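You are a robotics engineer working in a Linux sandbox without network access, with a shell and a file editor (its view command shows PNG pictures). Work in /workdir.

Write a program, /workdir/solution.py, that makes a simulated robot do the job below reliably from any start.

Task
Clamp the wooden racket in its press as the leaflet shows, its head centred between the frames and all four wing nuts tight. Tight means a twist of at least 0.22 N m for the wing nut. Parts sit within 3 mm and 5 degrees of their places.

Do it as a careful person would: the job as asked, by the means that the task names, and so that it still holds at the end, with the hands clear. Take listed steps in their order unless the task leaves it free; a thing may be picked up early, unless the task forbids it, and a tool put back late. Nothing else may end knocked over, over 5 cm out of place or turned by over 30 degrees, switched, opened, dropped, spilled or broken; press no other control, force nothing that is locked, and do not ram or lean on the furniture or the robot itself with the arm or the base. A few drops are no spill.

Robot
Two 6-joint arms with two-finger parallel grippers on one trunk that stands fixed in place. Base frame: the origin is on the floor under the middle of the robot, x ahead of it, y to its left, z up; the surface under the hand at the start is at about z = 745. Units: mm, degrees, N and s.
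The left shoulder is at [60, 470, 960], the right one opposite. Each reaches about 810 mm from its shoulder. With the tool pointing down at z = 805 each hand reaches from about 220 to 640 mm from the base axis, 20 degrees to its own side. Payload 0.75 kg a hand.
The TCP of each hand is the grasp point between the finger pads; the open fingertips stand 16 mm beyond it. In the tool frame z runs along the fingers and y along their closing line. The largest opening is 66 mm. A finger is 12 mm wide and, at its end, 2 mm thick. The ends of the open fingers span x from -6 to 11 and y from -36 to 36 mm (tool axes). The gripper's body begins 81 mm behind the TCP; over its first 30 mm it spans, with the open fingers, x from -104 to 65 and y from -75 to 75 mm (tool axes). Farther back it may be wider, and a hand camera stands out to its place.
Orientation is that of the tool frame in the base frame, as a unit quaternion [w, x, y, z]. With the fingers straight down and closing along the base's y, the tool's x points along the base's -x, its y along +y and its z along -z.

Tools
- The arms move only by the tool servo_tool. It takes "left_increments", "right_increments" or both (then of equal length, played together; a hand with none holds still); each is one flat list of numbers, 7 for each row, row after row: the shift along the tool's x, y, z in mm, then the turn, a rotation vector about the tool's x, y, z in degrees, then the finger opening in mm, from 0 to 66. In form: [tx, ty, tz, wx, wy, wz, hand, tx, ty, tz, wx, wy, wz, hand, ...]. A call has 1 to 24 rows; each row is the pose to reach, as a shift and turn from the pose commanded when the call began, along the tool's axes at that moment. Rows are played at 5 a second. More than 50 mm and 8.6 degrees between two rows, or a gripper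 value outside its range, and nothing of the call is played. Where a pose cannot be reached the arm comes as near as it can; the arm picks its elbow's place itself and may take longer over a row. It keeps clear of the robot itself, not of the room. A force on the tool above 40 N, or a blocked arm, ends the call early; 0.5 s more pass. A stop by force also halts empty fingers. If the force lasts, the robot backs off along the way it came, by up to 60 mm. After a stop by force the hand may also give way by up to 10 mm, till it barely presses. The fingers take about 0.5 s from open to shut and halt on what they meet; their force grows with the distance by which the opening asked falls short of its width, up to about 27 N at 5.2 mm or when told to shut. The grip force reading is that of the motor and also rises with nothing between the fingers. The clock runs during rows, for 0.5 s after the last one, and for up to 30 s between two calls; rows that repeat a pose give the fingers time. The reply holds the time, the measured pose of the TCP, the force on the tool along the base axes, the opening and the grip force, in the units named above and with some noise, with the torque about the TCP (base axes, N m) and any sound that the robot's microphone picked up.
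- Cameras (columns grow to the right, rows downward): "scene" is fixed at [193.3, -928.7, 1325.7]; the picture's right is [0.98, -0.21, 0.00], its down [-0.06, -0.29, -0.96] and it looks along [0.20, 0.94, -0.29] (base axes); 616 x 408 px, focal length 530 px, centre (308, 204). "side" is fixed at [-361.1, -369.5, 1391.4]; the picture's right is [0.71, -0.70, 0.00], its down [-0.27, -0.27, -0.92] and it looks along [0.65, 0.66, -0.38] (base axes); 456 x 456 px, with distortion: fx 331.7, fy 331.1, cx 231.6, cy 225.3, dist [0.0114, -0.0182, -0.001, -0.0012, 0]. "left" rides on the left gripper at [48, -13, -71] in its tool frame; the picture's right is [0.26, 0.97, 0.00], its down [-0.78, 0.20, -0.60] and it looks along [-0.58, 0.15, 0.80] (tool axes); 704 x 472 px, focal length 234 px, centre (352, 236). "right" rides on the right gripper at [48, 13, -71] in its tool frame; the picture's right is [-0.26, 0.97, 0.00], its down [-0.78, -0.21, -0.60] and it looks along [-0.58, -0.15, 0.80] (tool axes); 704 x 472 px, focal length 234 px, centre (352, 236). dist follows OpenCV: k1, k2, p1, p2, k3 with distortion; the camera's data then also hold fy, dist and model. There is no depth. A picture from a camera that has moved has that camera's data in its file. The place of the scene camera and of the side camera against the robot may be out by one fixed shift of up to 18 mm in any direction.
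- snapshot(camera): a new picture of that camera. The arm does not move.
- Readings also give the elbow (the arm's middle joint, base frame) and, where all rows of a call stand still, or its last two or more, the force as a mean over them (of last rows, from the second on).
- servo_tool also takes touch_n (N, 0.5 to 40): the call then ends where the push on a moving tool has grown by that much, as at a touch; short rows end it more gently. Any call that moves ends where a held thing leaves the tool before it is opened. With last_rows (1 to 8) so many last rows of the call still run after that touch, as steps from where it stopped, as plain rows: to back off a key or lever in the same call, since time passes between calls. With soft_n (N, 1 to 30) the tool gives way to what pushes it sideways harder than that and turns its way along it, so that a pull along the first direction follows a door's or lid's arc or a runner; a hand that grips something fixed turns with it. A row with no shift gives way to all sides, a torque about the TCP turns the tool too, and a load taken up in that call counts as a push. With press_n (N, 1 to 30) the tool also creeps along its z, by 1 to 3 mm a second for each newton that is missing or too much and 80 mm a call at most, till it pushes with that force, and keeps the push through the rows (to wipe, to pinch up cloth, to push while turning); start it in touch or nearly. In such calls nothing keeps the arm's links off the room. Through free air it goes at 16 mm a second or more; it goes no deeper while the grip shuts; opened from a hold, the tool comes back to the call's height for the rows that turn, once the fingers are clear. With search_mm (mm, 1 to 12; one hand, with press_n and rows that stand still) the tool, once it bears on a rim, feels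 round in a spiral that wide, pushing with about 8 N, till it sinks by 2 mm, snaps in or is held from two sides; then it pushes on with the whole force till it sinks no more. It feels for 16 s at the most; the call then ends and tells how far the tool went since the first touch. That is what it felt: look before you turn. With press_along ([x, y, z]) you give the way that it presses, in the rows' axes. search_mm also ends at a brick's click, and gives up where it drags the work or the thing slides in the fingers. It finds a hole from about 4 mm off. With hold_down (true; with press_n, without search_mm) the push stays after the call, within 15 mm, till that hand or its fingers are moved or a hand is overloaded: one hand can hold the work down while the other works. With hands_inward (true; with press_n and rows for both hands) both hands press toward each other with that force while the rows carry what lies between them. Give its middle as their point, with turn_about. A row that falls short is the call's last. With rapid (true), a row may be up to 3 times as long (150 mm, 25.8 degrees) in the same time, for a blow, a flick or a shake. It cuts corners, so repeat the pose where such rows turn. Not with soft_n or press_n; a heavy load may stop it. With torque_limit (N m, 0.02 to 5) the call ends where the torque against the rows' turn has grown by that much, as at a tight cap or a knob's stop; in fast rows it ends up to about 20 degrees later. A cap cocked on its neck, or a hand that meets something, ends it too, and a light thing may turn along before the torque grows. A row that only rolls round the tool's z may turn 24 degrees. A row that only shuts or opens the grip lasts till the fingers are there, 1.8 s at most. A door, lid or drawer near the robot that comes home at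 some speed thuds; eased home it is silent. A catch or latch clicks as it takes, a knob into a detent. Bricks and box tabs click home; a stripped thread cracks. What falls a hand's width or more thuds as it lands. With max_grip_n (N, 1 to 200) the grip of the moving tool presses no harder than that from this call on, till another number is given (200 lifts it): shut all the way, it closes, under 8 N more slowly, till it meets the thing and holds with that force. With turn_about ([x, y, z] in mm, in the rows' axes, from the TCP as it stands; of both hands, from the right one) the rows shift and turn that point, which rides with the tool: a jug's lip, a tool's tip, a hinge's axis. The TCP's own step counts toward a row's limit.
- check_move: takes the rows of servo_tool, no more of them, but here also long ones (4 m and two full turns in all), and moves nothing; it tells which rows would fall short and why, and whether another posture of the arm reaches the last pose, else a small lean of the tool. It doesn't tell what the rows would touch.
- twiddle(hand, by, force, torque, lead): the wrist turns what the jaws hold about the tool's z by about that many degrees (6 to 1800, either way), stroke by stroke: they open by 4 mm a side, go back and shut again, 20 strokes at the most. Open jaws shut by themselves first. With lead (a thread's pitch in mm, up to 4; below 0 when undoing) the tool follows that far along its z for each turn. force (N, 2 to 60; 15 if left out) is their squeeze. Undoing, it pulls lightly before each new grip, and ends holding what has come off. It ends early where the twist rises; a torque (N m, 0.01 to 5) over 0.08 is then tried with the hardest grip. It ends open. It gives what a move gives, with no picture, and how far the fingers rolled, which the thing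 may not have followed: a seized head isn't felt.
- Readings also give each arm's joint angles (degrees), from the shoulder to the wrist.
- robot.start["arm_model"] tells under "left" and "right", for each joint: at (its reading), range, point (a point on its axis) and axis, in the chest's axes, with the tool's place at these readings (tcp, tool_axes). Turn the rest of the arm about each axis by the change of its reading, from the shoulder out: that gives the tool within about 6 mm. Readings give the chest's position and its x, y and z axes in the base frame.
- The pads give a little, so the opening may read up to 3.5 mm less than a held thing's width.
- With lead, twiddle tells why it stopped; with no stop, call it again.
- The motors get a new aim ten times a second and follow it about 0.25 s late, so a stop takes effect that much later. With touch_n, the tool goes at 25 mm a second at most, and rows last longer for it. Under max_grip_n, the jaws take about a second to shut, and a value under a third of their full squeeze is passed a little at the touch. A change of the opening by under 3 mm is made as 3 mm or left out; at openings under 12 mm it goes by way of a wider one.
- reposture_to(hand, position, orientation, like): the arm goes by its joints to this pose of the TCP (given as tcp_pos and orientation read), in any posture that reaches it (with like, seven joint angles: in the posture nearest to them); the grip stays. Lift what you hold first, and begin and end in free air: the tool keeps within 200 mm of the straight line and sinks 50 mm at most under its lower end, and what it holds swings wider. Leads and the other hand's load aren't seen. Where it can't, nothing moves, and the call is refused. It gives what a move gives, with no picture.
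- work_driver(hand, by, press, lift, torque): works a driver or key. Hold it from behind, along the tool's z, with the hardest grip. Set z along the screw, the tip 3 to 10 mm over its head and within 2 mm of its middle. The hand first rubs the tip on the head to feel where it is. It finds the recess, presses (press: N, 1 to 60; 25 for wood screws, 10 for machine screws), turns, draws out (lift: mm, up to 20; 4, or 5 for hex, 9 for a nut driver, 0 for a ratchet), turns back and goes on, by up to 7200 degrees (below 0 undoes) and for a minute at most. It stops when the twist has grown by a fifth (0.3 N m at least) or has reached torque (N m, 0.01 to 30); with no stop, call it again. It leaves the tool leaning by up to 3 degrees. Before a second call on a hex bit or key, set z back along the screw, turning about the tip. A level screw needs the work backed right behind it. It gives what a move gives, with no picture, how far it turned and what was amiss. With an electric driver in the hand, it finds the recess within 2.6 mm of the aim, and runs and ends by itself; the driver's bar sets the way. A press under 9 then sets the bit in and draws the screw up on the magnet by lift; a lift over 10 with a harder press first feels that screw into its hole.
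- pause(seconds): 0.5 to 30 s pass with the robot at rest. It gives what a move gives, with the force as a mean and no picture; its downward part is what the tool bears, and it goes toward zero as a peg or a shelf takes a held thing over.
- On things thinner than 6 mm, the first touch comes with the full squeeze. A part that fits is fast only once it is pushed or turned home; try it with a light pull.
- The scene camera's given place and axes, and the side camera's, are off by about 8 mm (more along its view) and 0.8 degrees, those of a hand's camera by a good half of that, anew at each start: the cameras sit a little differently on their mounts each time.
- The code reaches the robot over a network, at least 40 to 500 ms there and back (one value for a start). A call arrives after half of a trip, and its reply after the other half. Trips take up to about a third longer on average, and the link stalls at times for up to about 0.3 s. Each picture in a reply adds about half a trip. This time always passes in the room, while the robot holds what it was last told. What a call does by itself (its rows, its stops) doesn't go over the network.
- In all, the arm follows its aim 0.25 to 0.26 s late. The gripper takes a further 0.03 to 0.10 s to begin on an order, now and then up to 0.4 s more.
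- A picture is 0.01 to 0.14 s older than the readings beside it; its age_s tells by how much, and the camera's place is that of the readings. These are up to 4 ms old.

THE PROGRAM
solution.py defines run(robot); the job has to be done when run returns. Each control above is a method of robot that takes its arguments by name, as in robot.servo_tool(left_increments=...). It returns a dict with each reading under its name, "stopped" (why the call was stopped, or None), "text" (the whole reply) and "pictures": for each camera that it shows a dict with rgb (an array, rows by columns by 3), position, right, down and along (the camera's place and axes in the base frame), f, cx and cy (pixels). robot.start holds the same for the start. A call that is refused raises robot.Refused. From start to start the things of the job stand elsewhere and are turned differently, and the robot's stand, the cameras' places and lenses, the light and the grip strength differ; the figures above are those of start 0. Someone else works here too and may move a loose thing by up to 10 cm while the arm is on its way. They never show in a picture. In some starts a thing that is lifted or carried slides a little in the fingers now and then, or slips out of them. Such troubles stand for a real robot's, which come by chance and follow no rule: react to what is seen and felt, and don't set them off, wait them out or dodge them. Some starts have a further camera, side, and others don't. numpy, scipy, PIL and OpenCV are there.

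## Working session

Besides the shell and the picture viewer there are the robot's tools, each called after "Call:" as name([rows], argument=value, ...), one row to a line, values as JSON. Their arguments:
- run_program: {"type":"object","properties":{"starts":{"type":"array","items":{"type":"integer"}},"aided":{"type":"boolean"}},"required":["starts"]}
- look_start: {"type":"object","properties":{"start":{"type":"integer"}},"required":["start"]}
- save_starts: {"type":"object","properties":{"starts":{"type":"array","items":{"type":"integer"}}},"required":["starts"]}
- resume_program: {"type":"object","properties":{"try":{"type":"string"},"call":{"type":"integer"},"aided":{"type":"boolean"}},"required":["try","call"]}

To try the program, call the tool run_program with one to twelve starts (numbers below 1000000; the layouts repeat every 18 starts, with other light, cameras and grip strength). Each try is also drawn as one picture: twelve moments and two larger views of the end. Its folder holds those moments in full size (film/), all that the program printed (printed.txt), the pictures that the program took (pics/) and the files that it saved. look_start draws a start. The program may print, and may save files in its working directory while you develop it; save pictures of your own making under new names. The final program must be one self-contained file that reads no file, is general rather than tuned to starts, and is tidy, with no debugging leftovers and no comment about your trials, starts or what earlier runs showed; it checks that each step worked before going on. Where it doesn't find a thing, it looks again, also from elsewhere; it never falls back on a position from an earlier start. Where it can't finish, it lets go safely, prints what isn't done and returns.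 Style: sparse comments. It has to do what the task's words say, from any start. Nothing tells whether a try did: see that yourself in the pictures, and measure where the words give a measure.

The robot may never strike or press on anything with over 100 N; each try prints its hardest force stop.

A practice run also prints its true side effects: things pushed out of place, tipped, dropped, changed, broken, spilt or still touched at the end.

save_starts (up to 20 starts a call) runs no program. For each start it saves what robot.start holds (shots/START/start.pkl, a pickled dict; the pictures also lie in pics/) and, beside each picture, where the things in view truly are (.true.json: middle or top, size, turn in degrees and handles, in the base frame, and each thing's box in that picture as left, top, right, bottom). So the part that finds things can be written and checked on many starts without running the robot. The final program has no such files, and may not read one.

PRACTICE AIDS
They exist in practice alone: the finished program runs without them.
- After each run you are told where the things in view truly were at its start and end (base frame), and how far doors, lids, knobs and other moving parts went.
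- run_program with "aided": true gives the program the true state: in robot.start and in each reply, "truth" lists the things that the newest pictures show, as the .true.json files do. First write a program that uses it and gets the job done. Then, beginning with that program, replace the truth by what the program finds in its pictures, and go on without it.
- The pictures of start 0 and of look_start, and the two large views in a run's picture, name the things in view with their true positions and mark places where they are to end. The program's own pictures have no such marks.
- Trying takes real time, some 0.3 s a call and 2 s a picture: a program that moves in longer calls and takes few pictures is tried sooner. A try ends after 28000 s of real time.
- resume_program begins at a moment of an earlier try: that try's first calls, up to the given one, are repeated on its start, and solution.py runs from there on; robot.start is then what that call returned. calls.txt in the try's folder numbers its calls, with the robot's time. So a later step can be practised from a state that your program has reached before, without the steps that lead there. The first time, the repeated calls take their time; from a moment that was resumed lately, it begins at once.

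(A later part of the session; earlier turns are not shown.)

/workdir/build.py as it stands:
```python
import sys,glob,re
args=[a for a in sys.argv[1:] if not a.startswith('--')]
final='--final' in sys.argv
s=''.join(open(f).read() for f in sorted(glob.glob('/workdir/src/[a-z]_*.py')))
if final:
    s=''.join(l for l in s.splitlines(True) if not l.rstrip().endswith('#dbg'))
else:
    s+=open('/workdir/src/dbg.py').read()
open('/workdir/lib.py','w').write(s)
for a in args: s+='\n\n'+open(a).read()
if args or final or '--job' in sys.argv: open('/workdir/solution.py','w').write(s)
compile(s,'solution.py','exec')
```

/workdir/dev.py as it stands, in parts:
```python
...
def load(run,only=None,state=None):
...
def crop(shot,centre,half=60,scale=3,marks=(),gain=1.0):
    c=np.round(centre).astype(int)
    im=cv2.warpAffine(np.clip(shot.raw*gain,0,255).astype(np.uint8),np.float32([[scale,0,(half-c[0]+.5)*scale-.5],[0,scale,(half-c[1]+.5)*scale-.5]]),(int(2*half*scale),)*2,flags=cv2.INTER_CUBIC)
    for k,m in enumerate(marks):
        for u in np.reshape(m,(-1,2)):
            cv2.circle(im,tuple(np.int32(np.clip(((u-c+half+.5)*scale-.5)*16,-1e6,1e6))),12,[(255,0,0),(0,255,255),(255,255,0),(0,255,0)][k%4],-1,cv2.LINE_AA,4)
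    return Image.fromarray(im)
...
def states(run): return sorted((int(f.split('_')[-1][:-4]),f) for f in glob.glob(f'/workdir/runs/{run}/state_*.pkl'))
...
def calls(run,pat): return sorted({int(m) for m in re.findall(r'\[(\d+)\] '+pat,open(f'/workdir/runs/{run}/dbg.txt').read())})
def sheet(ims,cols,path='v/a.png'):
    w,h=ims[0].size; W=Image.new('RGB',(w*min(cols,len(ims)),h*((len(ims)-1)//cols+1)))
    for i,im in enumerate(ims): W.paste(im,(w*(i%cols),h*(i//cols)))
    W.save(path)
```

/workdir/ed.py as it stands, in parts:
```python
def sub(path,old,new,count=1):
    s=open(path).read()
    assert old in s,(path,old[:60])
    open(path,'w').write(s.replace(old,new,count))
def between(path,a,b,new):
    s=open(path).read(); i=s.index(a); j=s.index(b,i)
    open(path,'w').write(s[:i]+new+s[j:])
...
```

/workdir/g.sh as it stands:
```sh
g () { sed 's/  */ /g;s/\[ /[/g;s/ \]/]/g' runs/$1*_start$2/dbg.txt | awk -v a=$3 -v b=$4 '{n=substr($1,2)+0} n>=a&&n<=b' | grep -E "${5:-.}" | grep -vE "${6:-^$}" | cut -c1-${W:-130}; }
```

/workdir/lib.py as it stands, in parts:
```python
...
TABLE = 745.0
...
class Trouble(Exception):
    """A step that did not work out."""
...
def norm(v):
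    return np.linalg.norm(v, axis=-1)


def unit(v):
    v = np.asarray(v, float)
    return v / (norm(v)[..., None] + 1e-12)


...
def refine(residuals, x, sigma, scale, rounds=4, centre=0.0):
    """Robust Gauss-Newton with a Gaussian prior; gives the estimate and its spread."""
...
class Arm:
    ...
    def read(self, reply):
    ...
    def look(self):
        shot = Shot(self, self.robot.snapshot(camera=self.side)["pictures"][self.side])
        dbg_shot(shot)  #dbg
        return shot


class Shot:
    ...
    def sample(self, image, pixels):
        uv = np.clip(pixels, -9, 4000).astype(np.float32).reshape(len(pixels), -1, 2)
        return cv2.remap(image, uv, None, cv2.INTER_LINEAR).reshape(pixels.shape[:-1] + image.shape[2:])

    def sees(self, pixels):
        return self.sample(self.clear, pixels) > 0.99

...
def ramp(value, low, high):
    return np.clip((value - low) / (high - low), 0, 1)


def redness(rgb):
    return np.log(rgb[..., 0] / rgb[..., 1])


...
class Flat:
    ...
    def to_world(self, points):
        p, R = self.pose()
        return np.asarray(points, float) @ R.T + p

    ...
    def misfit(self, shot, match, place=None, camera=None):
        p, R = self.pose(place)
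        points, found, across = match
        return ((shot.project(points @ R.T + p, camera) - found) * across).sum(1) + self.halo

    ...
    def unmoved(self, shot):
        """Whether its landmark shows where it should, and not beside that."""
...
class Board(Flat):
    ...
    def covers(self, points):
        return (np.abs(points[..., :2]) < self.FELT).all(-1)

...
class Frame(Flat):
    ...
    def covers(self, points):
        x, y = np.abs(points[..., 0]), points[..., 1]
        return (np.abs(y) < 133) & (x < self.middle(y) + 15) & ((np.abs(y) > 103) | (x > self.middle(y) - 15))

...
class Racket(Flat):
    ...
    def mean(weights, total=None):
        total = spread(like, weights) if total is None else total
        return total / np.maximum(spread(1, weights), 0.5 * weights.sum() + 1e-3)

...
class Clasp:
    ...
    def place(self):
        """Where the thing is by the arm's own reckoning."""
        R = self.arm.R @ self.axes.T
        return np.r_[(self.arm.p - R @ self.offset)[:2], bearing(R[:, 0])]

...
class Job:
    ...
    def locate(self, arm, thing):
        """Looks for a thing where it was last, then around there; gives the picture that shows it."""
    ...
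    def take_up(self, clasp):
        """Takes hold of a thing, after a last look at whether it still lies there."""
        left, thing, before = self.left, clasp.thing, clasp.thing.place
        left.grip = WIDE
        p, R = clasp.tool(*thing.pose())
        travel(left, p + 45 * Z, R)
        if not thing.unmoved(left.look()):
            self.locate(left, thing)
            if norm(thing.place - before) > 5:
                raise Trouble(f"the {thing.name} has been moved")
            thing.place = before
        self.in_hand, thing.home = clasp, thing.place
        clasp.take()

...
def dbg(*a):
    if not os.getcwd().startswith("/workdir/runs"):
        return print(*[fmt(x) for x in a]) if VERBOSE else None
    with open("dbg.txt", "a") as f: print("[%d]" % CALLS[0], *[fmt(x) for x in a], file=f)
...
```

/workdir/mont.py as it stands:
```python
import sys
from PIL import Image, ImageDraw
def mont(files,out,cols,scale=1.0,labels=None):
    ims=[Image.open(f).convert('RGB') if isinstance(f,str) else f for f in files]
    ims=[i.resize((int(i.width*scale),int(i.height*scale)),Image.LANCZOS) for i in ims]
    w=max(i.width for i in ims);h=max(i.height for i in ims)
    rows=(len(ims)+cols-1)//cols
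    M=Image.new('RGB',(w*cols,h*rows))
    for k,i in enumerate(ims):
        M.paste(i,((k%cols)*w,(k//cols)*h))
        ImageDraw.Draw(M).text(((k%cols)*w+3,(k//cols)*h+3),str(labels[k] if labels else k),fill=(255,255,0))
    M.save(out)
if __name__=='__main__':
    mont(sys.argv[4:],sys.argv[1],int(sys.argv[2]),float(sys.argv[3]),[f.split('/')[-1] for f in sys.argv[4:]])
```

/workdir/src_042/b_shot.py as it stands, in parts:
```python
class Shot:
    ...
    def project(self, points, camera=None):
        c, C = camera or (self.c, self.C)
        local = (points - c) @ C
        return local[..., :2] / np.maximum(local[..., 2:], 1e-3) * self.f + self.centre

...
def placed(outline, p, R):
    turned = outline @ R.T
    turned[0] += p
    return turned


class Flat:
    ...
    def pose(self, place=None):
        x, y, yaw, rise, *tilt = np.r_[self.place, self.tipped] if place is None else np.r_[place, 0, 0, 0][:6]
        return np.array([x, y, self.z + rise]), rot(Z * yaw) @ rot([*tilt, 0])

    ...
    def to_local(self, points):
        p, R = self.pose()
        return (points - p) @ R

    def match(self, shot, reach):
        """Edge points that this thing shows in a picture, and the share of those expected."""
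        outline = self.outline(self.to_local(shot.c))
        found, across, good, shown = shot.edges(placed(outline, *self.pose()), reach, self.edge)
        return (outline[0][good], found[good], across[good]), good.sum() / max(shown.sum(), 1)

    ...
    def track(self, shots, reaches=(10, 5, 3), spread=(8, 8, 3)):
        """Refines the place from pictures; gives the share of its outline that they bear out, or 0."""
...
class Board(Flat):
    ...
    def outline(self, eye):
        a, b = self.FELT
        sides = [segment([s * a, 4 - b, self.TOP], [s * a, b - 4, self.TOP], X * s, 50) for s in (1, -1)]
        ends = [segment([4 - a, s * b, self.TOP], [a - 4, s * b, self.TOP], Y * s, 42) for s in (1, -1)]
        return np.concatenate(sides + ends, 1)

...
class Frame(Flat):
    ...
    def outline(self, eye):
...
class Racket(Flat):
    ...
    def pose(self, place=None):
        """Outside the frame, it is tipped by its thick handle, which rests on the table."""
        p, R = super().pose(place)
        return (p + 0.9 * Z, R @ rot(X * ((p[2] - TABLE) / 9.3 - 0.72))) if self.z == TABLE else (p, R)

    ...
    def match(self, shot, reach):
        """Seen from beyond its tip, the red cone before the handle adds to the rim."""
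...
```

```bash
cd /workdir && sed -n 400,512p src/b_shot.py; cat > an42.py <<'E'
from dev import *
run='045_start147'
job,shots=load(run+'/',only=[292,294,297,300],state=[f for k,f in states(run) if k<=290][-1])
b=job.bench; r=b.racket
print(r.place)
ims=[]
for n,s in shots.items():
    r.place=np.array([320.,488,-1.0]) 
    sh=r.track([s],(12,6,3))
    m,_=r.match(s,3)
    o=s.project(placed(r.outline(r.to_local(s.c)),*r.pose())[0])
    print(n,r.place,sh)
    ims.append(crop(s,s.size/2,352,1.2,[o,m[1]]).crop((0,140,844,704)))
sheet(ims,2)
E
python3 an42.py; grep -i racket runs/045_start147/printed.txt | head
```

```text
    @staticmethod
    def radius(a):
        """From the head's middle to the middle of its rim, at an angle from the tip."""
        oval = 1 / np.hypot(np.sin(a) / 96.87, np.cos(a) / 124.84)
        return (oval + np.sin(2 * a) ** 2 * (3.33 + 2.42 * np.cos(a) + 1.75 * np.cos(2 * a))
                + 0.53 * np.sin(a) ** 2 * np.cos(a))

    def rim(self, a):
        return np.c_[self.radius(a) * np.sin(a), self.radius(a) * np.cos(a), np.full(len(a), self.TUBE[1])]

    def pose(self, place=None):
        """Outside the frame, it is tipped by its thick handle, which rests on the table."""
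        p, R = super().pose(place)
        return (p + 0.9 * Z, R @ rot(X * ((p[2] - TABLE) / 9.3 - 0.72))) if self.z == TABLE else (p, R)

    def outline(self, eye):
        a = np.radians(np.arange(-154, 154.1, 0.7) if self.cover else np.arange(-146, 147, 2.5))
        rim = self.rim(a)
        tangents = unit(self.rim(a + 0.01) - self.rim(a - 0.01))
        lines = []
        for side in (1, -1):
            normals = side * unit(np.cross(tangents, rim - eye))
            stretched = normals * self.TUBE[[0, 0, 1]]
            lines.append(np.stack([rim + unit(stretched) * self.TUBE[[0, 0, 1]], tangents, normals]))
        lines = np.concatenate(lines, 1)
        return lines[:, ~self.cover.hides(self.to_world(lines[0]), self.to_world(eye))] if self.cover else lines

    def match(self, shot, reach):
        """Seen from beyond its tip, the red cone before the handle adds to the rim."""
        rim, share = super().match(shot, reach)
        if abs(self.to_local(shot.c)[0]) > 60 or self.z == TABLE:
            return rim, share
        grid = np.dstack([*np.meshgrid(np.arange(-60, 61.0), np.linspace(-360, -395, 50)), np.full((50, 121), 5.35)])
        uv = shot.project(self.to_world(grid))
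        red = ramp(redness(shot.sample(shot.rgb, uv) + 4), 0.4, 0.6) * shot.sees(uv)
        width = red.sum(1, keepdims=True)
        cone = grid[:, 60], (uv * red[..., None]).sum(1) / (width + 1e-6), unit(uv[:, -1] - uv[:, 0])
        return [np.concatenate([a, b[np.abs(width[:, 0] - 24) < 20]]) for a, b in zip(rim, cone)], share

    def covers(self, points):
        return np.abs(norm(points[..., :2]) - self.radius(np.arctan2(points[..., 0], points[..., 1]))) < 4.5

    def level(self, point):
        return 6.0 if norm(point[:2]) < self.radius(np.arctan2(point[0], point[1])) else None

    def skyline(self):
        return np.concatenate([self.rim(np.radians(np.arange(0, 360, 2))) + 5 * Z, box(3, 110, 9) - 235 * Y,
                               box(15, 90, 8) - 450 * Y, box(8, 90, 20) - 450 * Y])

    @staticmethod
    def coloured(rgb):
        return (redness(rgb) > 0.04) & (warmth(rgb) > 0.3)

    @staticmethod
    def marked(rgb):
        """The red cone between shaft and handle."""
        return redness(rgb) > 0.6


def together(things, shots, reaches=(7, 4, 3, 3)):
    """Places things that lie on one another, letting each camera be a little off; tells whether all of them show."""
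    eyes, count = [shot.c for shot in shots], len(things)
    x = start = np.concatenate([thing.place for thing in things] + [np.zeros(3)] * len(shots))
    sigma = [6, 6, 2] * count + [1.5] * 3 * len(shots)

    def misfits(x):
        x = x.reshape(-1, 3)
        return [np.concatenate([thing.misfit(shot, match, place, (eye + shift, shot.C))
                                for shot, (match, _), eye, shift in zip(shots, row, eyes, x[count:])])
                for thing, row, place in zip(things, matches, x)]
    for reach in reaches:
        matches = [[thing.match(shot, reach) for shot in shots] for thing in things]
        x, doubt = refine(lambda x: np.concatenate(misfits(x)), x, sigma, max(0.5, reach / 5), 3, start)
        for thing, place in zip(things, x.reshape(-1, 3)):
            thing.place = place
        for shot, eye, shift in zip(shots, eyes, x.reshape(-1, 3)[count:]):
            shot.c = eye + shift
    shares = [(np.abs(r) < 1.2).sum() / max(len(r), 40) * np.mean([share for _, share in row])
              for r, row in zip(misfits(x), matches)]
    dbg("together", np.array(shares), x[3 * count:], [len(r) for r in misfits(x)])  #dbg
    return min(shares) > 0.25


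def calibrate(arm, views, finger_shots, reaches=(8, 4, 3)):
    """Finds the arm's errors from (shot, thing) views and its own fingers."""
    things = list(dict.fromkeys(thing for _, thing in views))
    sigma = np.r_[0.01, 1, 1, 3, 3, 4, [0.12] * 6, [4] * 3, [0.5] * 3, 0.01, 0.01, 3, 0.6, 0.6, 0.01,
                  [30, 30, 10] * len(things)]
    for reach in reaches:
        for shot in [shot for shot, _ in views] + finger_shots:
            shot.update()
        matches = [thing.match(shot, reach)[0] for shot, thing in views]
        tips = []
        for shot in finger_shots:
            outline = finger_outline(shot.opening, shot.mount()[0])
            found, across, good, _ = shot.edges(outline, reach, dark_edge, shot.mount())
            tips.append((shot, outline[0][good], found[good], across[good]))

        def misfits(x):
            places = dict(zip(things, x[24:].reshape(-1, 3)))
            return ([thing.misfit(shot, match, places[thing], shot.camera(x))
                     for (shot, thing), match in zip(views, matches)]
                    + [((shot.project(points, shot.mount(x)) - found) * across).sum(1)
                       for shot, points, found, across in tips])
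        start = np.concatenate([np.zeros(24)] + [thing.place for thing in things])
        x, _ = refine(lambda x: np.concatenate(misfits(x)), np.r_[arm.errors, start[24:]], sigma,
                      max(0.5, reach / 5), 3, start)
        arm.correct(x[:24])
        for thing, place in zip(things, x[24:].reshape(-1, 3)):
            thing.place = place
    for shot in [shot for shot, _ in views] + finger_shots:
        shot.update()
    return [int((np.abs(r) < 0.8).sum()) / max(len(r), 30) for r in misfits(x)]
[319.45 492.42  -3.71]
track Racket [319.91 491.94  -3.72] [-0.09  3.94 -2.72] 0.63 [0.11 0.27 0.35]
292 [319.91 491.94  -3.72] 0.631336405529954
track Racket [320.04 488.99  -5.06] [ 0.04  0.99 -4.06] 0.40 [0.12 0.19 0.37]
294 [320.04 488.99  -5.06] 0.4038461538461538
297 [320. 488.  -1.] 0
track Racket [320.13 491.88  -3.64] [ 0.13  3.88 -2.64] 0.65 [0.11 0.28 0.35]
300 [320.13 491.88  -3.64] 0.6465116279069768
```

View /workdir/v/a.png

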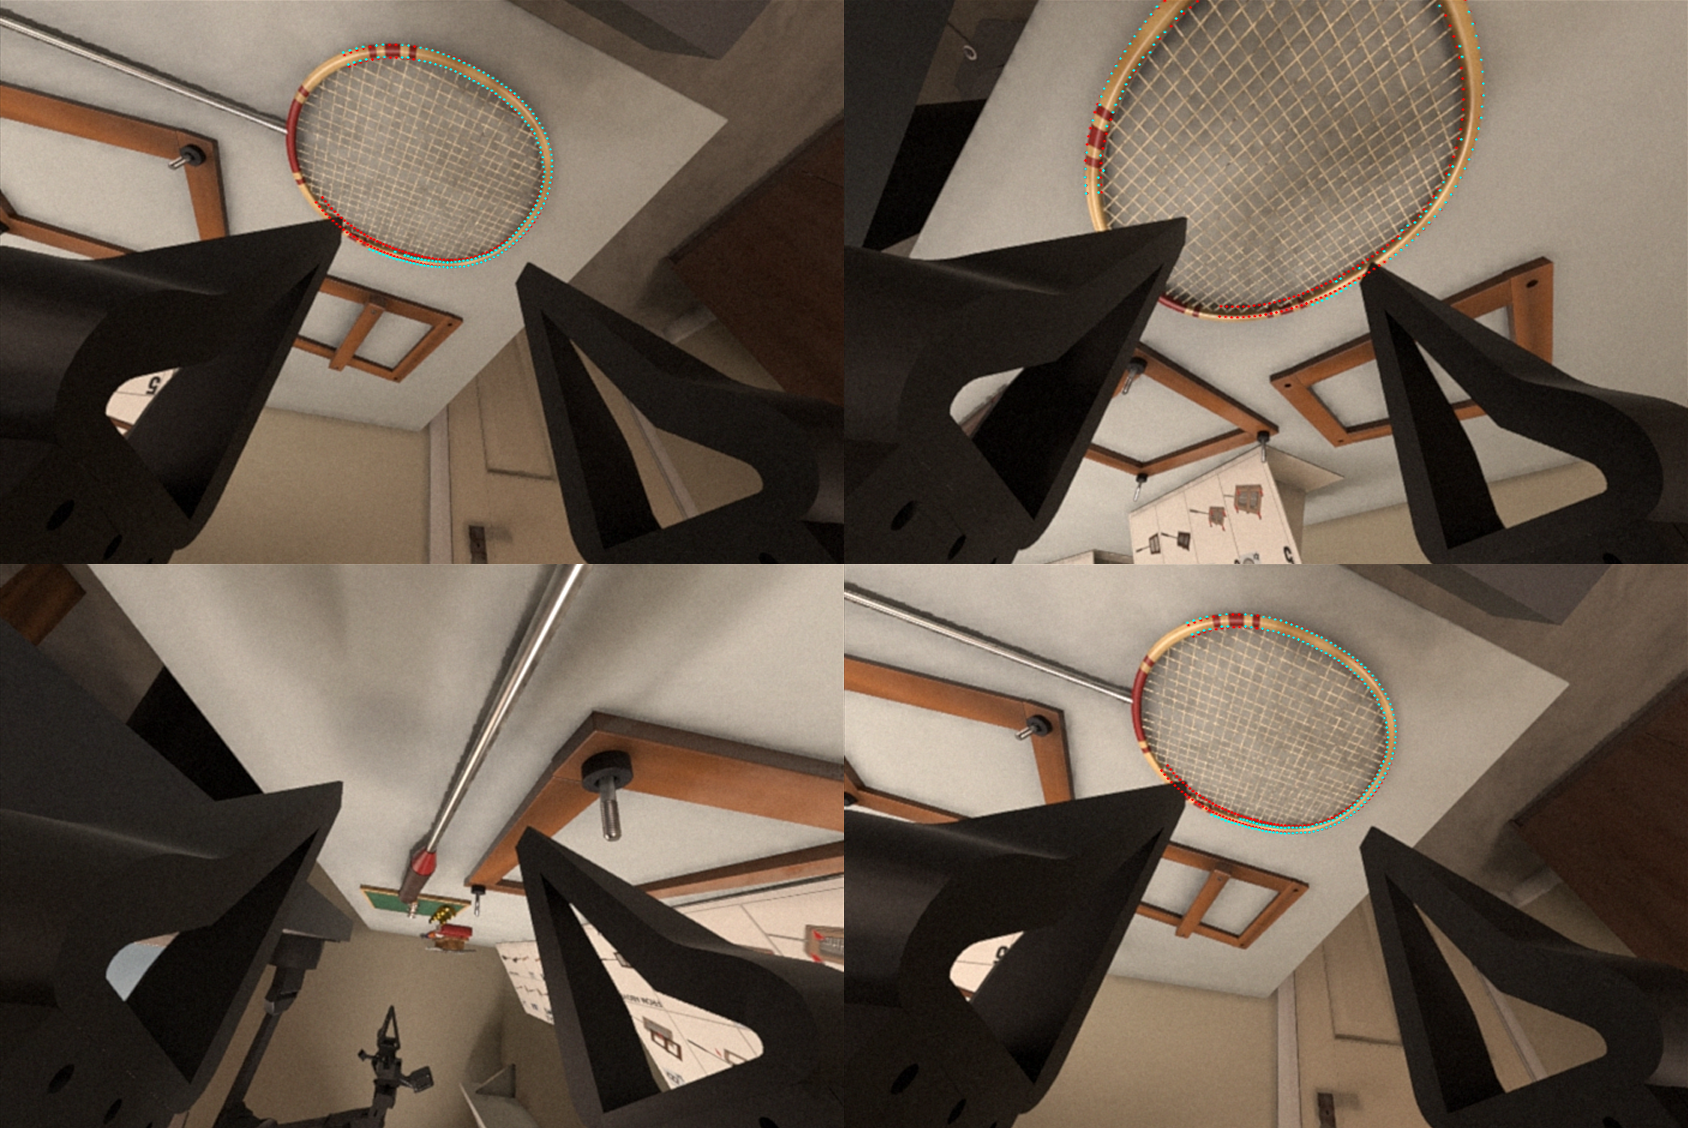

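```bash
cd /workdir && ls shots/147 shots/147/pics runs/045_start147 | head -40; python3 - <<'E'
import json,glob
for st in (147,3,21,39,57,111,129):
    fs=glob.glob(f'/workdir/shots/{st}/pics/*scene*.true.json')
    if not fs: continue
    t=json.load(open(fs[0]))
    t=t if isinstance(t,list) else t.get('things',t)
    print(st,[(x.get('name'),x.get('middle') or x.get('top'),x.get('turn') ) for x in t if any(k in x.get('name','') for k in ('racket','frame','board'))])
E
. ./g.sh; W=330 g 045 147 0 52 'teach|left|places|track|candidate'
```

```text
runs/045_start147:
calls.txt
dbg.txt
film
film.png
log.pkl
pics
printed.txt
solution.py
state_1014.pkl
state_1136.pkl
state_1156.pkl
state_1216.pkl
state_1298.pkl
state_1366.pkl
state_1426.pkl
state_1447.pkl
state_1475.pkl
state_1500.pkl
state_1521.pkl
state_153.pkl
state_1541.pkl
state_1545.pkl
state_215.pkl
state_287.pkl
state_397.pkl
state_42.pkl
state_430.pkl
state_461.pkl
state_496.pkl
state_532.pkl
state_589.pkl
state_651.pkl
state_705.pkl
state_802.pkl
state_899.pkl
state_96.pkl

shots/147:
pics
147 [('studded press frame', None, None), ('wooden racket', None, None), ('top press frame', None, None), ('fittings board', None, None)]
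3 [('studded press frame', None, None), ('wooden racket', None, None), ('top press frame', None, None), ('fittings board', None, None)]
111 [('studded press frame', None, None), ('wooden racket', None, None), ('top press frame', None, None), ('fittings board', None, None)]
129 [('studded press frame', None, None), ('wooden racket', None, None), ('top press frame', None, None), ('fittings board', None, None)]
[3] candidate Board [328. -208. 4.] 0.65
[15] teach right [339.96 -210.73 2.97] [-0. 0.56 -0.53 -0.84 -0.31 1.61 0. -0.07 0.03 0.03 0.18 0. -0.11 1.29 8.24 -0.56 -0.42 0.45 0. -0. 1.77 0.13 0.43 -0.] [1. 0.99 1. 1. 1. 1. 1. 0.97 1. 1. 1. 1. 1. 1.]
[18] candidate Frame [488. 148. -4.] 0.53
[18] candidate Frame [632. 456. -12.] 0.38
[30] teach left [462.38 159.26 -1.69] [0. 2.87 -1.44 -0.11 3.73 0.97 0. -0.12 -0.03 -0.4 -0.13 0. -3.4 -3.95 -1.43 0.25 -0.14 0.05 0. -0. 3.26 -0.22 -0.21 0.] [0.97 0.99 0.99 0.89 0.96 0.99 0.99 0.99 0.99 1. 0.96 0.98 1. 1.]
[32] candidate TopFrame [592. 472. -9.69] 0.72
[32] track TopFrame [594.03 471.98 -9.39] [2.03 -0.02 0.31] 0.97 [0.1 0.11 0.07]
[34] track TopFrame [594.51 471.3 -9.38] [0.49 -0.68 0.] 0.93 [0.09 0.11 0.07]
[36] candidate Board [328. -220. 2.97] 0.70
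[36] track Board [327. -219.05 2.8] [-1. 0.95 -0.16] 0.96 [0.13 0.12 0.09]
[38] track Board [327.59 -218.26 2.98] [0.59 0.79 0.17] 0.67 [0.1 0.12 0.08]
[38] left [0. 2.75 -1.25 -0.04 3.64 1.17 0. -0.11 -0.03 -0.29 -0.22 -0. -3.28 -3.88 -1.4 0.28 -0.19 0.06 0. -0. 3.12 -0.08 -0.46 -0.] [0.98 0.99 0.99 0.84 0.95 0.99 0.99 0.99 0.93 0.99 1. 0.99 0.99 1. 0.96 0.98 1. 1.]
[40] candidate Racket [320. 488. -1.69] 0.87
[40] candidate Racket [588. 476. -1.69] 0.37
[40] track Racket [319.45 492.42 -3.71] [-0.55 4.42 -2.02] 0.64 [0.12 0.28 0.37]
[42] candidate Board [340. -212. 3.01] 0.71
[42] track Board [339.75 -210.64 2.95] [-0.25 1.36 -0.06] 0.98 [0.11 0.13 0.08]
[42] places [339.96 -210.73 2.97] [327.32 -217.61 3.01] [462.51 159.97 -1.53] [594.63 471.69 -9.23]
[44] candidate Board [328. -220. 3.01] 0.71
[44] track Board [327.49 -217.82 3.] [-0.51 2.18 -0.01] 0.99 [0.11 0.13 0.09]
```

```bash
cd /workdir && python3 - <<'E'
import json,glob
from vis0 import truth
import numpy as np
for st in range(18):
    fs=glob.glob(f'/workdir/shots/{st}/pics/*.true.json')
    d={}
    for f in fs:
        t=json.load(open(f)); t=t if isinstance(t,list) else t.get('things',t)
        for x in t: d[x['name']]=x
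    if st==0: print(d['wooden racket'])
    r,f,b=d['wooden racket'],d['studded press frame'],d['fittings board']
    g=lambda x:[v for k,v in x.items() if k not in('name','box','handles')][:3]
    print(st,g(r),g(f)[0],g(b)[0])
E
cat runs/045_start147/printed.txt | head -20 | cut -c1-300
```

```text
{'name': 'wooden racket', 'centre': [381.0, 436.0, 756.0], 'size': [667.0, 202.0, 30.0], 'yaw': -90.0, 'tilt': 1, 'foot_top_z': [735.0, 776.0], 'box': [261, 104, 652, 229]}
0 [[381.0, 436.0, 756.0], [667.0, 202.0, 30.0], -90.0] [531.0, 320.0, 768.0] [371.0, -41.0, 753.0]
1 [[382.0, 280.0, 756.0], [667.0, 202.0, 30.0], -89.0] [535.0, 168.0, 768.0] [376.0, -195.0, 753.0]
2 [[362.0, 376.0, 756.0], [667.0, 202.0, 30.0], -91.0] [510.0, 258.0, 768.0] [359.0, -94.0, 753.0]
3 [[322.0, 283.0, 756.0], [667.0, 202.0, 30.0], -91.0] [470.0, 164.0, 768.0] [336.0, -211.0, 753.0]
4 [[333.0, 327.0, 756.0], [667.0, 202.0, 30.0], -91.0] [481.0, 209.0, 768.0] [326.0, -145.0, 753.0]
5 [[324.0, 432.0, 756.0], [667.0, 202.0, 30.0], -91.0] [471.0, 312.0, 768.0] [326.0, -45.0, 753.0]
6 [[281.0, 486.0, 756.0], [667.0, 202.0, 30.0], -90.0] [431.0, 370.0, 768.0] [276.0, 5.0, 753.0]
7 [[360.0, 426.0, 756.0], [667.0, 202.0, 30.0], -90.0] [510.0, 311.0, 768.0] [380.0, -61.0, 753.0]
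8 [[317.0, 471.0, 756.0], [667.0, 202.0, 30.0], -89.0] [470.0, 359.0, 768.0] [326.0, 5.0, 753.0]
9 [[373.0, 380.0, 756.0], [667.0, 202.0, 30.0], -89.0] [524.0, 266.0, 768.0] [381.0, -105.0, 753.0]
10 [[381.0, 269.0, 756.0], [667.0, 202.0, 30.0], -90.0] [531.0, 153.0, 768.0] [376.0, -195.0, 753.0]
11 [[317.0, 429.0, 756.0], [667.0, 202.0, 30.0], -89.0] [469.0, 317.0, 768.0] [329.0, -44.0, 753.0]
12 [[381.0, 386.0, 756.0], [667.0, 202.0, 30.0], -90.0] [531.0, 270.0, 768.0] [376.0, -95.0, 753.0]
13 [[307.0, 333.0, 756.0], [667.0, 202.0, 30.0], -89.0] [458.0, 218.0, 768.0] [326.0, -145.0, 753.0]
14 [[312.0, 326.0, 756.0], [667.0, 202.0, 30.0], -90.0] [462.0, 210.0, 768.0] [326.0, -145.0, 753.0]
15 [[369.0, 372.0, 756.0], [667.0, 202.0, 30.0], -90.0] [519.0, 257.0, 768.0] [376.0, -95.0, 753.0]
16 [[381.0, 336.0, 756.0], [667.0, 202.0, 30.0], -90.0] [531.0, 220.0, 768.0] [372.0, -157.0, 753.0]
17 [[369.0, 328.0, 756.0], [667.0, 202.0, 30.0], -89.0] [520.0, 214.0, 768.0] [376.0, -145.0, 753.0]
```

```bash
cd /workdir && for r in 041 045; do for d in runs/${r}_*; do echo -n "$(basename $d) "; grep "track Racket" $d/dbg.txt | head -3 | sed 's/  */ /g;s/\[ /[/g;s/ \]/]/g' | awk '{printf "%s %s %s %s | ", $4,$5,$6,$10}'; echo; done; done
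```

```text
041_start36 [385.46 636.81 0.12] 0.68 | [385.37 636.98 0.] 0.69 | [384.76 635.83 -0.67] 0.47 | 
041_start38 [366.91 579.62 -0.73] 0.88 | [367.12 579.46 -0.64] 0.82 | [366.3 578.24 -1.23] 0.58 | 
041_start40 [338.44 533.33 -0.89] 0.74 | [338.62 533.48 -0.96] 0.75 | [338.01 532.05 -2.32] 0.48 | 
041_start41 [334.66 623.74 -2.61] 0.70 | [334.7 623.61 -2.63] 0.70 | [335.21 622.83 -4.14] 0.42 | 
041_start42 [276.86 685.64 -0.18] 0.64 | [276.98 685.32 -0.11] 0.64 | [276.04 684.44 0.39] 0.52 | 
041_start45 [373.81 580.95 -0.] 0.70 | [373.84 581.1 0.03] 0.72 | [372.88 579.19 -0.6] 0.45 | 
041_start48 [374.31 593.64 0.11] 0.72 | [374.49 593.87 0.1] 0.72 | [373.16 591.97 0.08] 0.52 | 
041_start49 [314.7 547.47 0.81] 0.69 | [314.9 546.97 1.01] 0.70 | [313.96 545.42 1.13] 0.45 | 
041_start52 [385.43 547.33 -0.33] 0.74 | [385.82 547.4 -0.27] 0.73 | [384.72 545.63 -0.75] 0.48 | 
041_start53 [371.6 538.22 1.12] 0.69 | [371.56 538.44 1.07] 0.69 | [371.29 537.28 -0.] 0.47 | 
041_start55 [368.56 481.55 -0.03] 0.72 | [368.69 481.51 -0.23] 0.74 | [368.84 481.09 -1.51] 0.39 | 
041_start57 [316.83 488.67 -2.2] 0.73 | [588.92 459.14 -6.45] 0.17 | [588.06 470.65 -9.95] 0.08 | 
045_start102 [374.01 593.61 0.03] 0.71 | [374.17 593.96 -0.17] 0.70 | [374.22 592.76 -1.03] 0.48 | 
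045_start111 [320.95 492.28 -4.15] 0.59 | [321.26 492.1 -4.24] 0.62 | [320.89 487.47 -3.88] 0.41 | 
045_start114 [276.84 685.86 -0.57] 0.65 | [276.68 686.2 -0.53] 0.64 | [277.1 685.97 0.56] 0.45 | 
045_start120 [374.02 593.58 0.3] 0.76 | [373.82 593.48 0.27] 0.77 | [372.61 591.89 0.23] 0.52 | 
045_start121 [314.17 547.21 0.92] 0.67 | [314.27 547.42 0.81] 0.71 | [314.49 546.01 -0.92] 0.40 | 
045_start123 [369.03 572.27 -0.49] 0.74 | [368.89 572.64 -0.62] 0.72 | [367.98 571.42 -1.74] 0.45 | 
045_start126 [385.45 637.1 -0.15] 0.74 | [385.55 637.05 -0.23] 0.73 | [383.99 635.42 0.01] 0.45 | 
045_start130 [337.47 533.81 -1.6] 0.70 | [337.86 533.6 -1.53] 0.71 | [337.03 533.49 -3.27] 0.37 | 
045_start133 [363.85 631.98 -0.16] 0.69 | [364.08 631.54 0.05] 0.75 | [363.27 629.35 -0.64] 0.39 | 
045_start147 [319.45 492.42 -3.71] 0.64 | [319.91 491.96 -3.76] 0.63 | [320.2 488.83 -5.58] 0.43 | 
045_start148 [338.4 533.88 -1.14] 0.87 | [338.39 534.03 -1.1] 0.85 | [337.16 532.87 -1.13] 0.67 | 
045_start153 [373.46 581.73 -0.31] 0.73 | [373.71 581.21 -0.18] 0.76 | [373.21 579.5 -1.17] 0.48 | 
```

```bash
cd /workdir && cat > an43.py <<'E'
from dev import *
import lib
lib.dbg=lambda *a,**k:None
for run in sorted(glob.glob('runs/045_*')+glob.glob('runs/041_*')):
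    run=run.split('/')[1]
    ns=calls(run,'track Racket')[:3]
    first=min(calls(run,'clasp racket'))
    ns=[n for n in ns if n<first]
    job,shots=load(run+'/',only=ns,state=states(run)[0][1])
    r=job.bench.racket
    S=list(shots.values())
    p0=r.place.copy()
    sh=r.track(S,(12,6,4,3),(8,8,4,10,3,3))
    print(run,ns,p0.round(1),r.place.round(1),r.tipped.round(2),round(sh,2))
E
python3 an43.py | grep start
```

```text
041_start36 [40, 205, 207] [385.5 636.8   0.1] [385.4 636.5  -0. ] [ 2.31 -1.39  0.37] 0.66
041_start38 [40, 253, 255] [366.9 579.6  -0.7] [366.8 579.9  -1.3] [ 1.25 -1.31  0.46] 0.75
041_start40 [40, 210, 212] [338.4 533.3  -0.9] [338.4 533.4  -1.2] [ 1.6  -0.7   0.14] 0.72
041_start41 [40, 179, 181] [334.7 623.7  -2.6] [334.6 623.7  -2.8] [ 0.99 -0.53 -0.16] 0.66
041_start42 [36, 183, 185] [276.9 685.6  -0.2] [276.9 686.2  -0.8] [ 2.2  -1.43 -0.66] 0.68
041_start45 [40, 242, 244] [373.8 581.   -0. ] [373.8 580.9  -0.2] [ 1.97 -0.79  0.43] 0.67
041_start48 [40, 250, 252] [374.3 593.6   0.1] [374.2 593.3  -0.1] [ 3.17 -1.6   0.41] 0.74
041_start49 [40, 247, 249] [314.7 547.5   0.8] [314.8 546.    1.7] [ 3.24 -1.27  0.02] 0.69
041_start52 [40, 254, 256] [385.4 547.3  -0.3] [385.5 546.6  -0. ] [ 2.56 -0.71  0.42] 0.75
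041_start53 [40, 250, 252] [371.6 538.2   1.1] [371.5 538.4   0.9] [ 1.87 -1.15 -0.29] 0.7
041_start55 [40, 252, 254] [368.6 481.6  -0. ] [368.6 480.7   0.7] [ 1.52 -0.25 -0.52] 0.72
041_start57 [40, 268, 274] [316.8 488.7  -2.2] [316.7 487.1  -1.1] [ 3.47 -0.64 -0.08] 0.76
045_start102 [40, 268, 270] [374.  593.6   0. ] [374.1 592.6   0.8] [ 1.66 -0.14 -0.22] 0.76
045_start111 [40, 286, 288] [320.9 492.3  -4.1] [320.9 486.7  -0.2] [ 4.58  0.83 -0.27] 0.63
045_start114 [36, 171, 173] [276.8 685.9  -0.6] [276.7 685.6  -0.4] [ 1.81 -0.6  -0.14] 0.69
045_start120 [40, 291, 293] [374.  593.6   0.3] [373.8 593.6  -0.1] [ 2.04 -1.26  0.3 ] 0.69
045_start121 [40, 242, 244] [314.2 547.2   0.9] [314.3 546.7   1.2] [ 2.41 -0.25 -0.04] 0.71
045_start123 [40, 290, 292] [369.  572.3  -0.5] [368.7 572.2  -0.9] [ 2.39 -1.34  0.32] 0.73
045_start126 [40, 213, 215] [385.4 637.1  -0.2] [385.4 638.1  -1.4] [ 1.44 -1.09 -0.06] 0.73
045_start130 [40, 244, 246] [337.5 533.8  -1.6] [337.5 532.9  -1.1] [ 2.21 -0.65  0.03] 0.72
045_start133 [40, 204, 206] [363.8 632.   -0.2] [364.  631.2  -0. ] [ 2.95 -1.46  0.24] 0.7
045_start147 [40, 292, 294] [319.5 492.4  -3.7] [319.5 488.2  -1. ] [ 3.89  0.12 -0.86] 0.67
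045_start148 [40, 260, 262] [338.4 533.9  -1.1] [338.1 533.   -0.7] [ 2.37 -0.97  0.51] 0.77
045_start153 [40, 228, 230] [373.5 581.7  -0.3] [373.5 581.3  -0.4] [ 1.88 -0.85  0.36] 0.71
```

```bash
cd /workdir && cat > e14.py <<'E'
from ed import *
between(B,'''    def match(self, shot, reach):
        """Seen from beyond''','''    def covers(self, points):
        return np.abs(norm(''','''    def cone(self, shot):
        """Points along the red cone before the handle, where a picture shows them, and the way across."""
        grid = np.dstack([*np.meshgrid(np.arange(-60, 61.0), np.linspace(-360, -395, 50)), np.full((50, 121), 5.35)])
        uv = shot.project(self.to_world(grid))
        red = ramp(redness(shot.sample(shot.rgb, uv) + 4), 0.4, 0.6) * shot.sees(uv)
        width = red.sum(1, keepdims=True)
        match = grid[:, 60], (uv * red[..., None]).sum(1) / (width + 1e-6), unit(uv[:, -1] - uv[:, 0])
        return [column[np.abs(width[:, 0] - 24) < 20] for column in match]

    def match(self, shot, reach):
        """Seen from beyond its tip, the cone adds to the rim."""
        rim, share = super().match(shot, reach)
        if abs(self.to_local(shot.c)[0]) > 60 or self.z == TABLE:
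            return rim, share
        return [np.concatenate(pair) for pair in zip(rim, self.cone(shot))], share

    def align(self, shot):
        """Turns it about its head until the cone lies where a picture along the shaft shows it."""
        cone = self.cone(shot)
        if len(cone[0]) > 12:
            self.place, _ = refine(lambda place: self.misfit(shot, cone, place), self.place, (0.01, 0.01, 4), 2.0, 5, self.place)

''')
sub(J,'''        if not thing.unmoved(left.look()):
            self.locate(left, thing)
            if norm(thing.place - before) > 5:
                raise Trouble(f"the {thing.name} has been moved")
            thing.place = before
''','''        shot = left.look()
        if not thing.unmoved(shot):
            self.locate(left, thing)
            if norm((thing.place - before)[:2]) > 6 or abs(thing.place[2] - before[2]) > 4:
                raise Trouble(f"the {thing.name} has been moved")
            thing.place = before
        if isinstance(thing, Racket):
            thing.align(shot)
            dbg("aligned", thing.place - before)  #dbg
''')
E
python3 e14.py; cat ed.py | head -30; python3 build.py; cat > an44.py <<'E'
from dev import *
import lib
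lib.dbg=lambda *a,**k:None
for run in sorted(glob.glob('runs/045_*')+glob.glob('runs/041_*')):
    run=run.split('/')[1]
    n=min(calls(run,'unmoved racket'))
    m=max(k for k in calls(run,'track Racket') if k<n)
    job,shots=load(run+'/',only=[m,n],state=states(run)[0][1])
    r=job.bench.racket
    txt=open(f'runs/{run}/dbg.txt').read()
    r.place=np.array([float(v) for v in re.findall(r'\[%d\] track Racket \[([^\]]*)\]'%m,txt)[-1].split()])
    p0=r.place.copy()
    c=r.cone(shots[n]); r.align(shots[n])
    st=int(run.split('start')[1])
    t=[x for f in glob.glob(f'shots/{st%18}/pics/*.true.json') for x in (lambda t:t if isinstance(t,list) else t.get('things',t))(json.load(open(f))) if x['name']=='wooden racket'][0]
    print(run,p0.round(1),r.place.round(1),len(c[0]),np.abs(r.misfit(shots[n],c)).mean().round(2),'truth',t['yaw']+90)
E
python3 an44.py | grep start
```

```text
def sub(path,old,new,count=1):
    s=open(path).read()
    assert old in s,(path,old[:60])
    open(path,'w').write(s.replace(old,new,count))
def between(path,a,b,new):
    s=open(path).read(); i=s.index(a); j=s.index(b,i)
    open(path,'w').write(s[:i]+new+s[j:])
A,B,P,D,E,F,J=['/workdir/src/'+n+'.py' for n in ('a_core','b_shot','c_parts','d_survey','e_bench','f_hand','j_job')]
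041_start36 [384.8 635.8  -0.7] [384.8 635.8  -0.4] 50 0.51 truth 0.0
041_start38 [366.3 578.2  -1.2] [366.3 578.2  -0.7] 50 0.83 truth -1.0
041_start40 [338.  532.   -2.3] [338. 532.  -1.] 50 0.12 truth -1.0
041_start41 [335.2 622.8  -4.1] [335.2 622.8  -3.1] 50 0.14 truth -1.0
041_start42 [276.  684.4   0.4] [276.  684.4  -0. ] 50 0.77 truth 0.0
041_start45 [372.9 579.2  -0.6] [372.9 579.2  -0.1] 50 0.26 truth 1.0
041_start48 [373.2 592.    0.1] [373.2 592.    0.4] 50 0.34 truth 0.0
041_start49 [314.  545.4   1.1] [314.  545.4   1.8] 50 0.15 truth 1.0
041_start52 [384.7 545.6  -0.8] [384.7 545.6   0.3] 50 0.06 truth 0.0
041_start53 [371.3 537.3  -0. ] [371.3 537.3   1.2] 50 0.08 truth 1.0
041_start55 [368.8 481.1  -1.9] [368.8 481.1   1.5] 50 1.8 truth 1.0
041_start57 [316.1 487.1  -3.4] [316.1 487.1  -1.1] 50 0.23 truth -1.0
045_start102 [374.2 592.8  -1. ] [374.2 592.8   0.4] 50 0.3 truth 0.0
045_start111 [320.9 487.5  -3.9] [320.9 487.5  -1.6] 50 0.07 truth -1.0
045_start114 [277.1 686.    0.6] [277.1 686.    0.1] 50 0.93 truth 0.0
045_start120 [372.6 591.9   0.2] [372.6 591.9   0.7] 50 0.57 truth 0.0
045_start121 [314.5 546.   -0.9] [314.5 546.    1.6] 50 0.13 truth 1.0
045_start123 [368.  571.4  -1.7] [368.  571.4  -0.5] 50 0.11 truth 0.0
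045_start126 [384.  635.4   0. ] [384.  635.4  -0.4] 50 0.59 truth 0.0
045_start130 [337.  533.5  -3.3] [337.  533.5  -0.8] 50 0.08 truth -1.0
045_start133 [363.3 629.4  -0.6] [363.3 629.3  -0. ] 50 0.19 truth 0.0
045_start147 [320.2 488.8  -5.6] [320.2 488.8  -1.2] 49 0.27 truth -1.0
045_start148 [337.2 532.9  -1.1] [337.2 532.9  -0.2] 50 0.66 truth -1.0
045_start153 [373.2 579.5  -1.2] [373.2 579.5  -0.2] 50 0.14 truth 1.0
```

```bash
cd /workdir && . ./g.sh; W=200 g 045 121 290 345; echo; W=200 g 041 38 268 312; cat src/dbg.py | head -70
```

```text
[290] slide [-1.88 -0.02 0.27]
[291] slide [1.58 -1.06 -0.15]
[292] slide [-0.63 1.77 -0.13]
[293] slide [1.43 -0.68 -0.13]
[294] slide [1.33 -1.33 -0.13]
[301] track Frame [472.77 230.08 2.2] [0.39 -0.13 0.04] 0.71 [0.08 0.09 0.05]
[301] track Racket [471.13 231.55 2.12] [-0.07 0.11 -0.17] 0.55 [0.13 0.15 0.06]
[301] together [0.72 0.56] [-0.12 0.22 -0.9 0.16 -0.21 -0.45] (596 350)
[301] REL [472.49 230.06 2.14] racket [-1.66 1.41 0.06]
[301] racket [-1.71 1.34 0.06] [-0.43 -0.03 -0.1]
[301] shaft 156 [472.49 230.06 2.14] 0 0
[309] TROUBLE fit_racket something is in the way of the racket
[317] candidate Racket [472. 232. 2.19] 0.52
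[317] candidate Racket [608. 548. 10.19] 0.40
[317] settle racket [470.3 231.65 2.48] [11.7 -0.12 -0.43] [0.81 0.8 0.8 0.8 0.8 0.8]
[321] track Frame [472.77 230.31 2.2] [0.28 0.25 0.06] 0.71 [0.08 0.09 0.05]
[321] track Racket [471.09 231.81 2.15] [0.79 0.17 -0.33] 0.70 [0.1 0.14 0.06]
[321] together [0.7 0.75] [-0.23 0.3 -0.95 0.27 -0.3 -0.92] (598 462)
[321] REL [472.42 230.36 2.13] racket [-1.64 1.42 0.1]
[321] racket [-1.69 1.36 0.1] [0.42 0.07 -0.25]
[321] shaft 156 [472.42 230.36 2.13] 0 0
[330] clasp racket [-1.88 1.26 -3.18] 6.60 [-1.5 0.29 0.]
[331] slide [0.66 -0.5 0.05]
[332] slide [0.25 -0.17 0.01]
[339] track Frame [472.99 230.11 2.21] [0.57 -0.25 0.08] 0.72 [0.08 0.09 0.05]
[339] track Racket [471.2 230.32 2.11] [-0.55 -0.14 -0.] 0.60 [0.12 0.14 0.06]
[339] together [0.73 0.65] [-0.28 0.22 -0.91 0.3 -0.24 -1.16] (603 391)
[339] REL [472.59 230.28 2.14] racket [-1.29 0.13 -0.]
[339] racket [-1.3 0.08 -0.] [-0.45 -0.09 0.02]
[339] shaft 156 [472.59 230.28 2.14] 0 0

[274] track Frame [510.55 254.97 -0.86] [-0.06 0.12 0.11] 0.73 [0.08 0.09 0.05]
[274] track Racket [512.99 254.78 -0.32] [0.37 1.22 0.36] 0.75 [0.09 0.12 0.06]
[274] together [0.73 0.8] [0.08 0.02 -0.35 -0.06 -0.04 -1.1] (615 462)
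[274] REL [510.43 255.24 -0.84] racket [2.43 -0.28 0.53]
[274] racket [2.43 -0.32 0.53] [0.23 1.36 0.38]
[274] shaft 156 [510.43 255.24 -0.84] 3 0
[282] TROUBLE fit_racket something is in the way of the racket
[290] candidate Racket [696. 592. 7.69] 0.37
[290] candidate Racket [512. 256. -0.31] 0.31
[290] settle racket [512.52 254.73 -0.32] [12.07 -0.29 -0.24] [0.86 0.86 0.86 0.86 0.86 0.86]
[294] track Frame [510.69 254.91 -0.87] [0.26 -0.33 -0.03] 0.71 [0.09 0.09 0.05]
[294] track Racket [513.2 254.77 -0.28] [0.68 0.03 0.04] 0.72 [0.09 0.12 0.06]
[294] together [0.7 0.77] [0.24 -0.02 -0.73 -0.22 -0. -0.98] (591 455)
[294] REL [510.54 255.17 -0.85] racket [2.47 -0.22 0.57]
[294] racket [2.47 -0.26 0.57] [0.49 0.19 0.04]
[294] shaft 156 [510.54 255.17 -0.85] 3 0
[303] clasp racket [0.05 0.21 -3.34] 6.50 [-0.7 0.99 -0.13]
[304] slide [1.26 -1.09 -0.47]
[305] slide [0.76 -0.92 -0.14]
[306] slide [-0.04 0.24 0.36]


import pickle, os, time, traceback
np.set_printoptions(precision=2, suppress=True, linewidth=220)
LOG = []
VERBOSE = True
CALLS = [0]
def fmt(a):
    if isinstance(a, (float, np.floating)): return "%.2f" % a
    if isinstance(a, (list, tuple)): return "(" + " ".join(fmt(b) for b in a) + ")"
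    return str(a)
def dbg(*a):
    if not os.getcwd().startswith("/workdir/runs"):
        return print(*[fmt(x) for x in a]) if VERBOSE else None
    with open("dbg.txt", "a") as f: print("[%d]" % CALLS[0], *[fmt(x) for x in a], file=f)
def dbg_call(arm, batch, before):
    LOG.append(dict(kind="call", n=CALLS[0], side=arm.side, cmd=batch[-1], q=arm.q, p=arm.p, R=arm.R, rows=len(batch), lag=arm.lag.copy(),
                    reply={k: v for k, v in arm.reply.items() if k not in ("pictures", "text") and (k.startswith(arm.side) or k in ("clock", "stopped"))}))
def dbg_learn(arm, way, surprise):
    full = np.zeros(6); full[way != 0] = surprise
    LOG[-1].update(way=way, surprise=full, miss=-arm.chain.jacobian(arm.q) @ full)
def dbg_shot(shot):
    shot.n = CALLS[0]
    LOG.append(dict(kind="shot", n=CALLS[0], side=shot.arm.side, d={k: v for k, v in shot.__dict__.items() if k not in ("arm", "rgb", "clear")},
                    errors=shot.arm.errors.copy(), cast=shot.arm.cast, mounts=list(shot.arm.mounts)))
TRUTH = {}
def dbg_rel(b):
    f = b.frame; R = rot(Z * f.place[2]); out = ["REL", f.place, "racket", (b.racket.place - f.place) @ R]
    if f.covered: out += ["top", (b.top.place - f.place) @ R]
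    if "wooden racket" in TRUTH and "studded press frame" in TRUTH:
        c = lambda n: flat(TRUTH[n]["centre"]) - flat(TRUTH["studded press frame"]["centre"])
        out += ["TRUE", ((c("wooden racket") + rot(Z * b.racket.place[2]) @ Y * 204.7) @ R)[:2]]
        if f.covered and "top press frame" in TRUTH: out += [(c("top press frame") @ R)[:2]]
    dbg(*out)
def dbg_save():
    pickle.dump(LOG, open("log.pkl", "wb"))
class Counting:
    def __init__(self, robot): self.robot, self.start, self.Refused = robot, robot.start, robot.Refused
    def __getattr__(self, name):
        def call(**k):
            CALLS[0] += 1
            r = getattr(self.robot, name)(**k)
            for t in r.get("truth") or []: TRUTH[t["name"]] = t
            for line in r["text"].split("\n"):
                if not line.startswith(("left", "right", "clock", "chest", "taken")) and "stops so far" not in line and "torque grew" not in line: dbg("TEXT", name, line[:300])
            return r
        return call
def checkpoint(job, name=""):
    robot = job.robot
    job.robot = job.left.robot = job.right.robot = None
    for arm in (job.left, job.right): arm.reply = {k: v for k, v in arm.reply.items() if k != "pictures"}
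    import io
    class P(pickle.Pickler):
        def persistent_id(self, o):
            if isinstance(o, type) and o.__module__ == Arm.__module__: return o.__name__
    with open("state_%d.pkl" % CALLS[0], "wb") as f: P(f).dump(job)
    job.robot = job.left.robot = job.right.robot = robot
    dbg("CHECKPOINT", name, "clock", max(job.left.reply["clock"], job.right.reply["clock"]), "cpu", time.process_time())
def restore(robot, path):
    class U(pickle.Unpickler):
        def persistent_load(self, name): return globals()[name]
    job = U(open(path, "rb")).load()
    job.robot = job.left.robot = job.right.robot = robot
    CALLS[0] = int(path.split("_")[-1][:-4])
    return job
RESUME, STOP = None, None
def dbg_resume(job, robot):
    job.done = 0
    return restore(robot, RESUME) if RESUME else job
```

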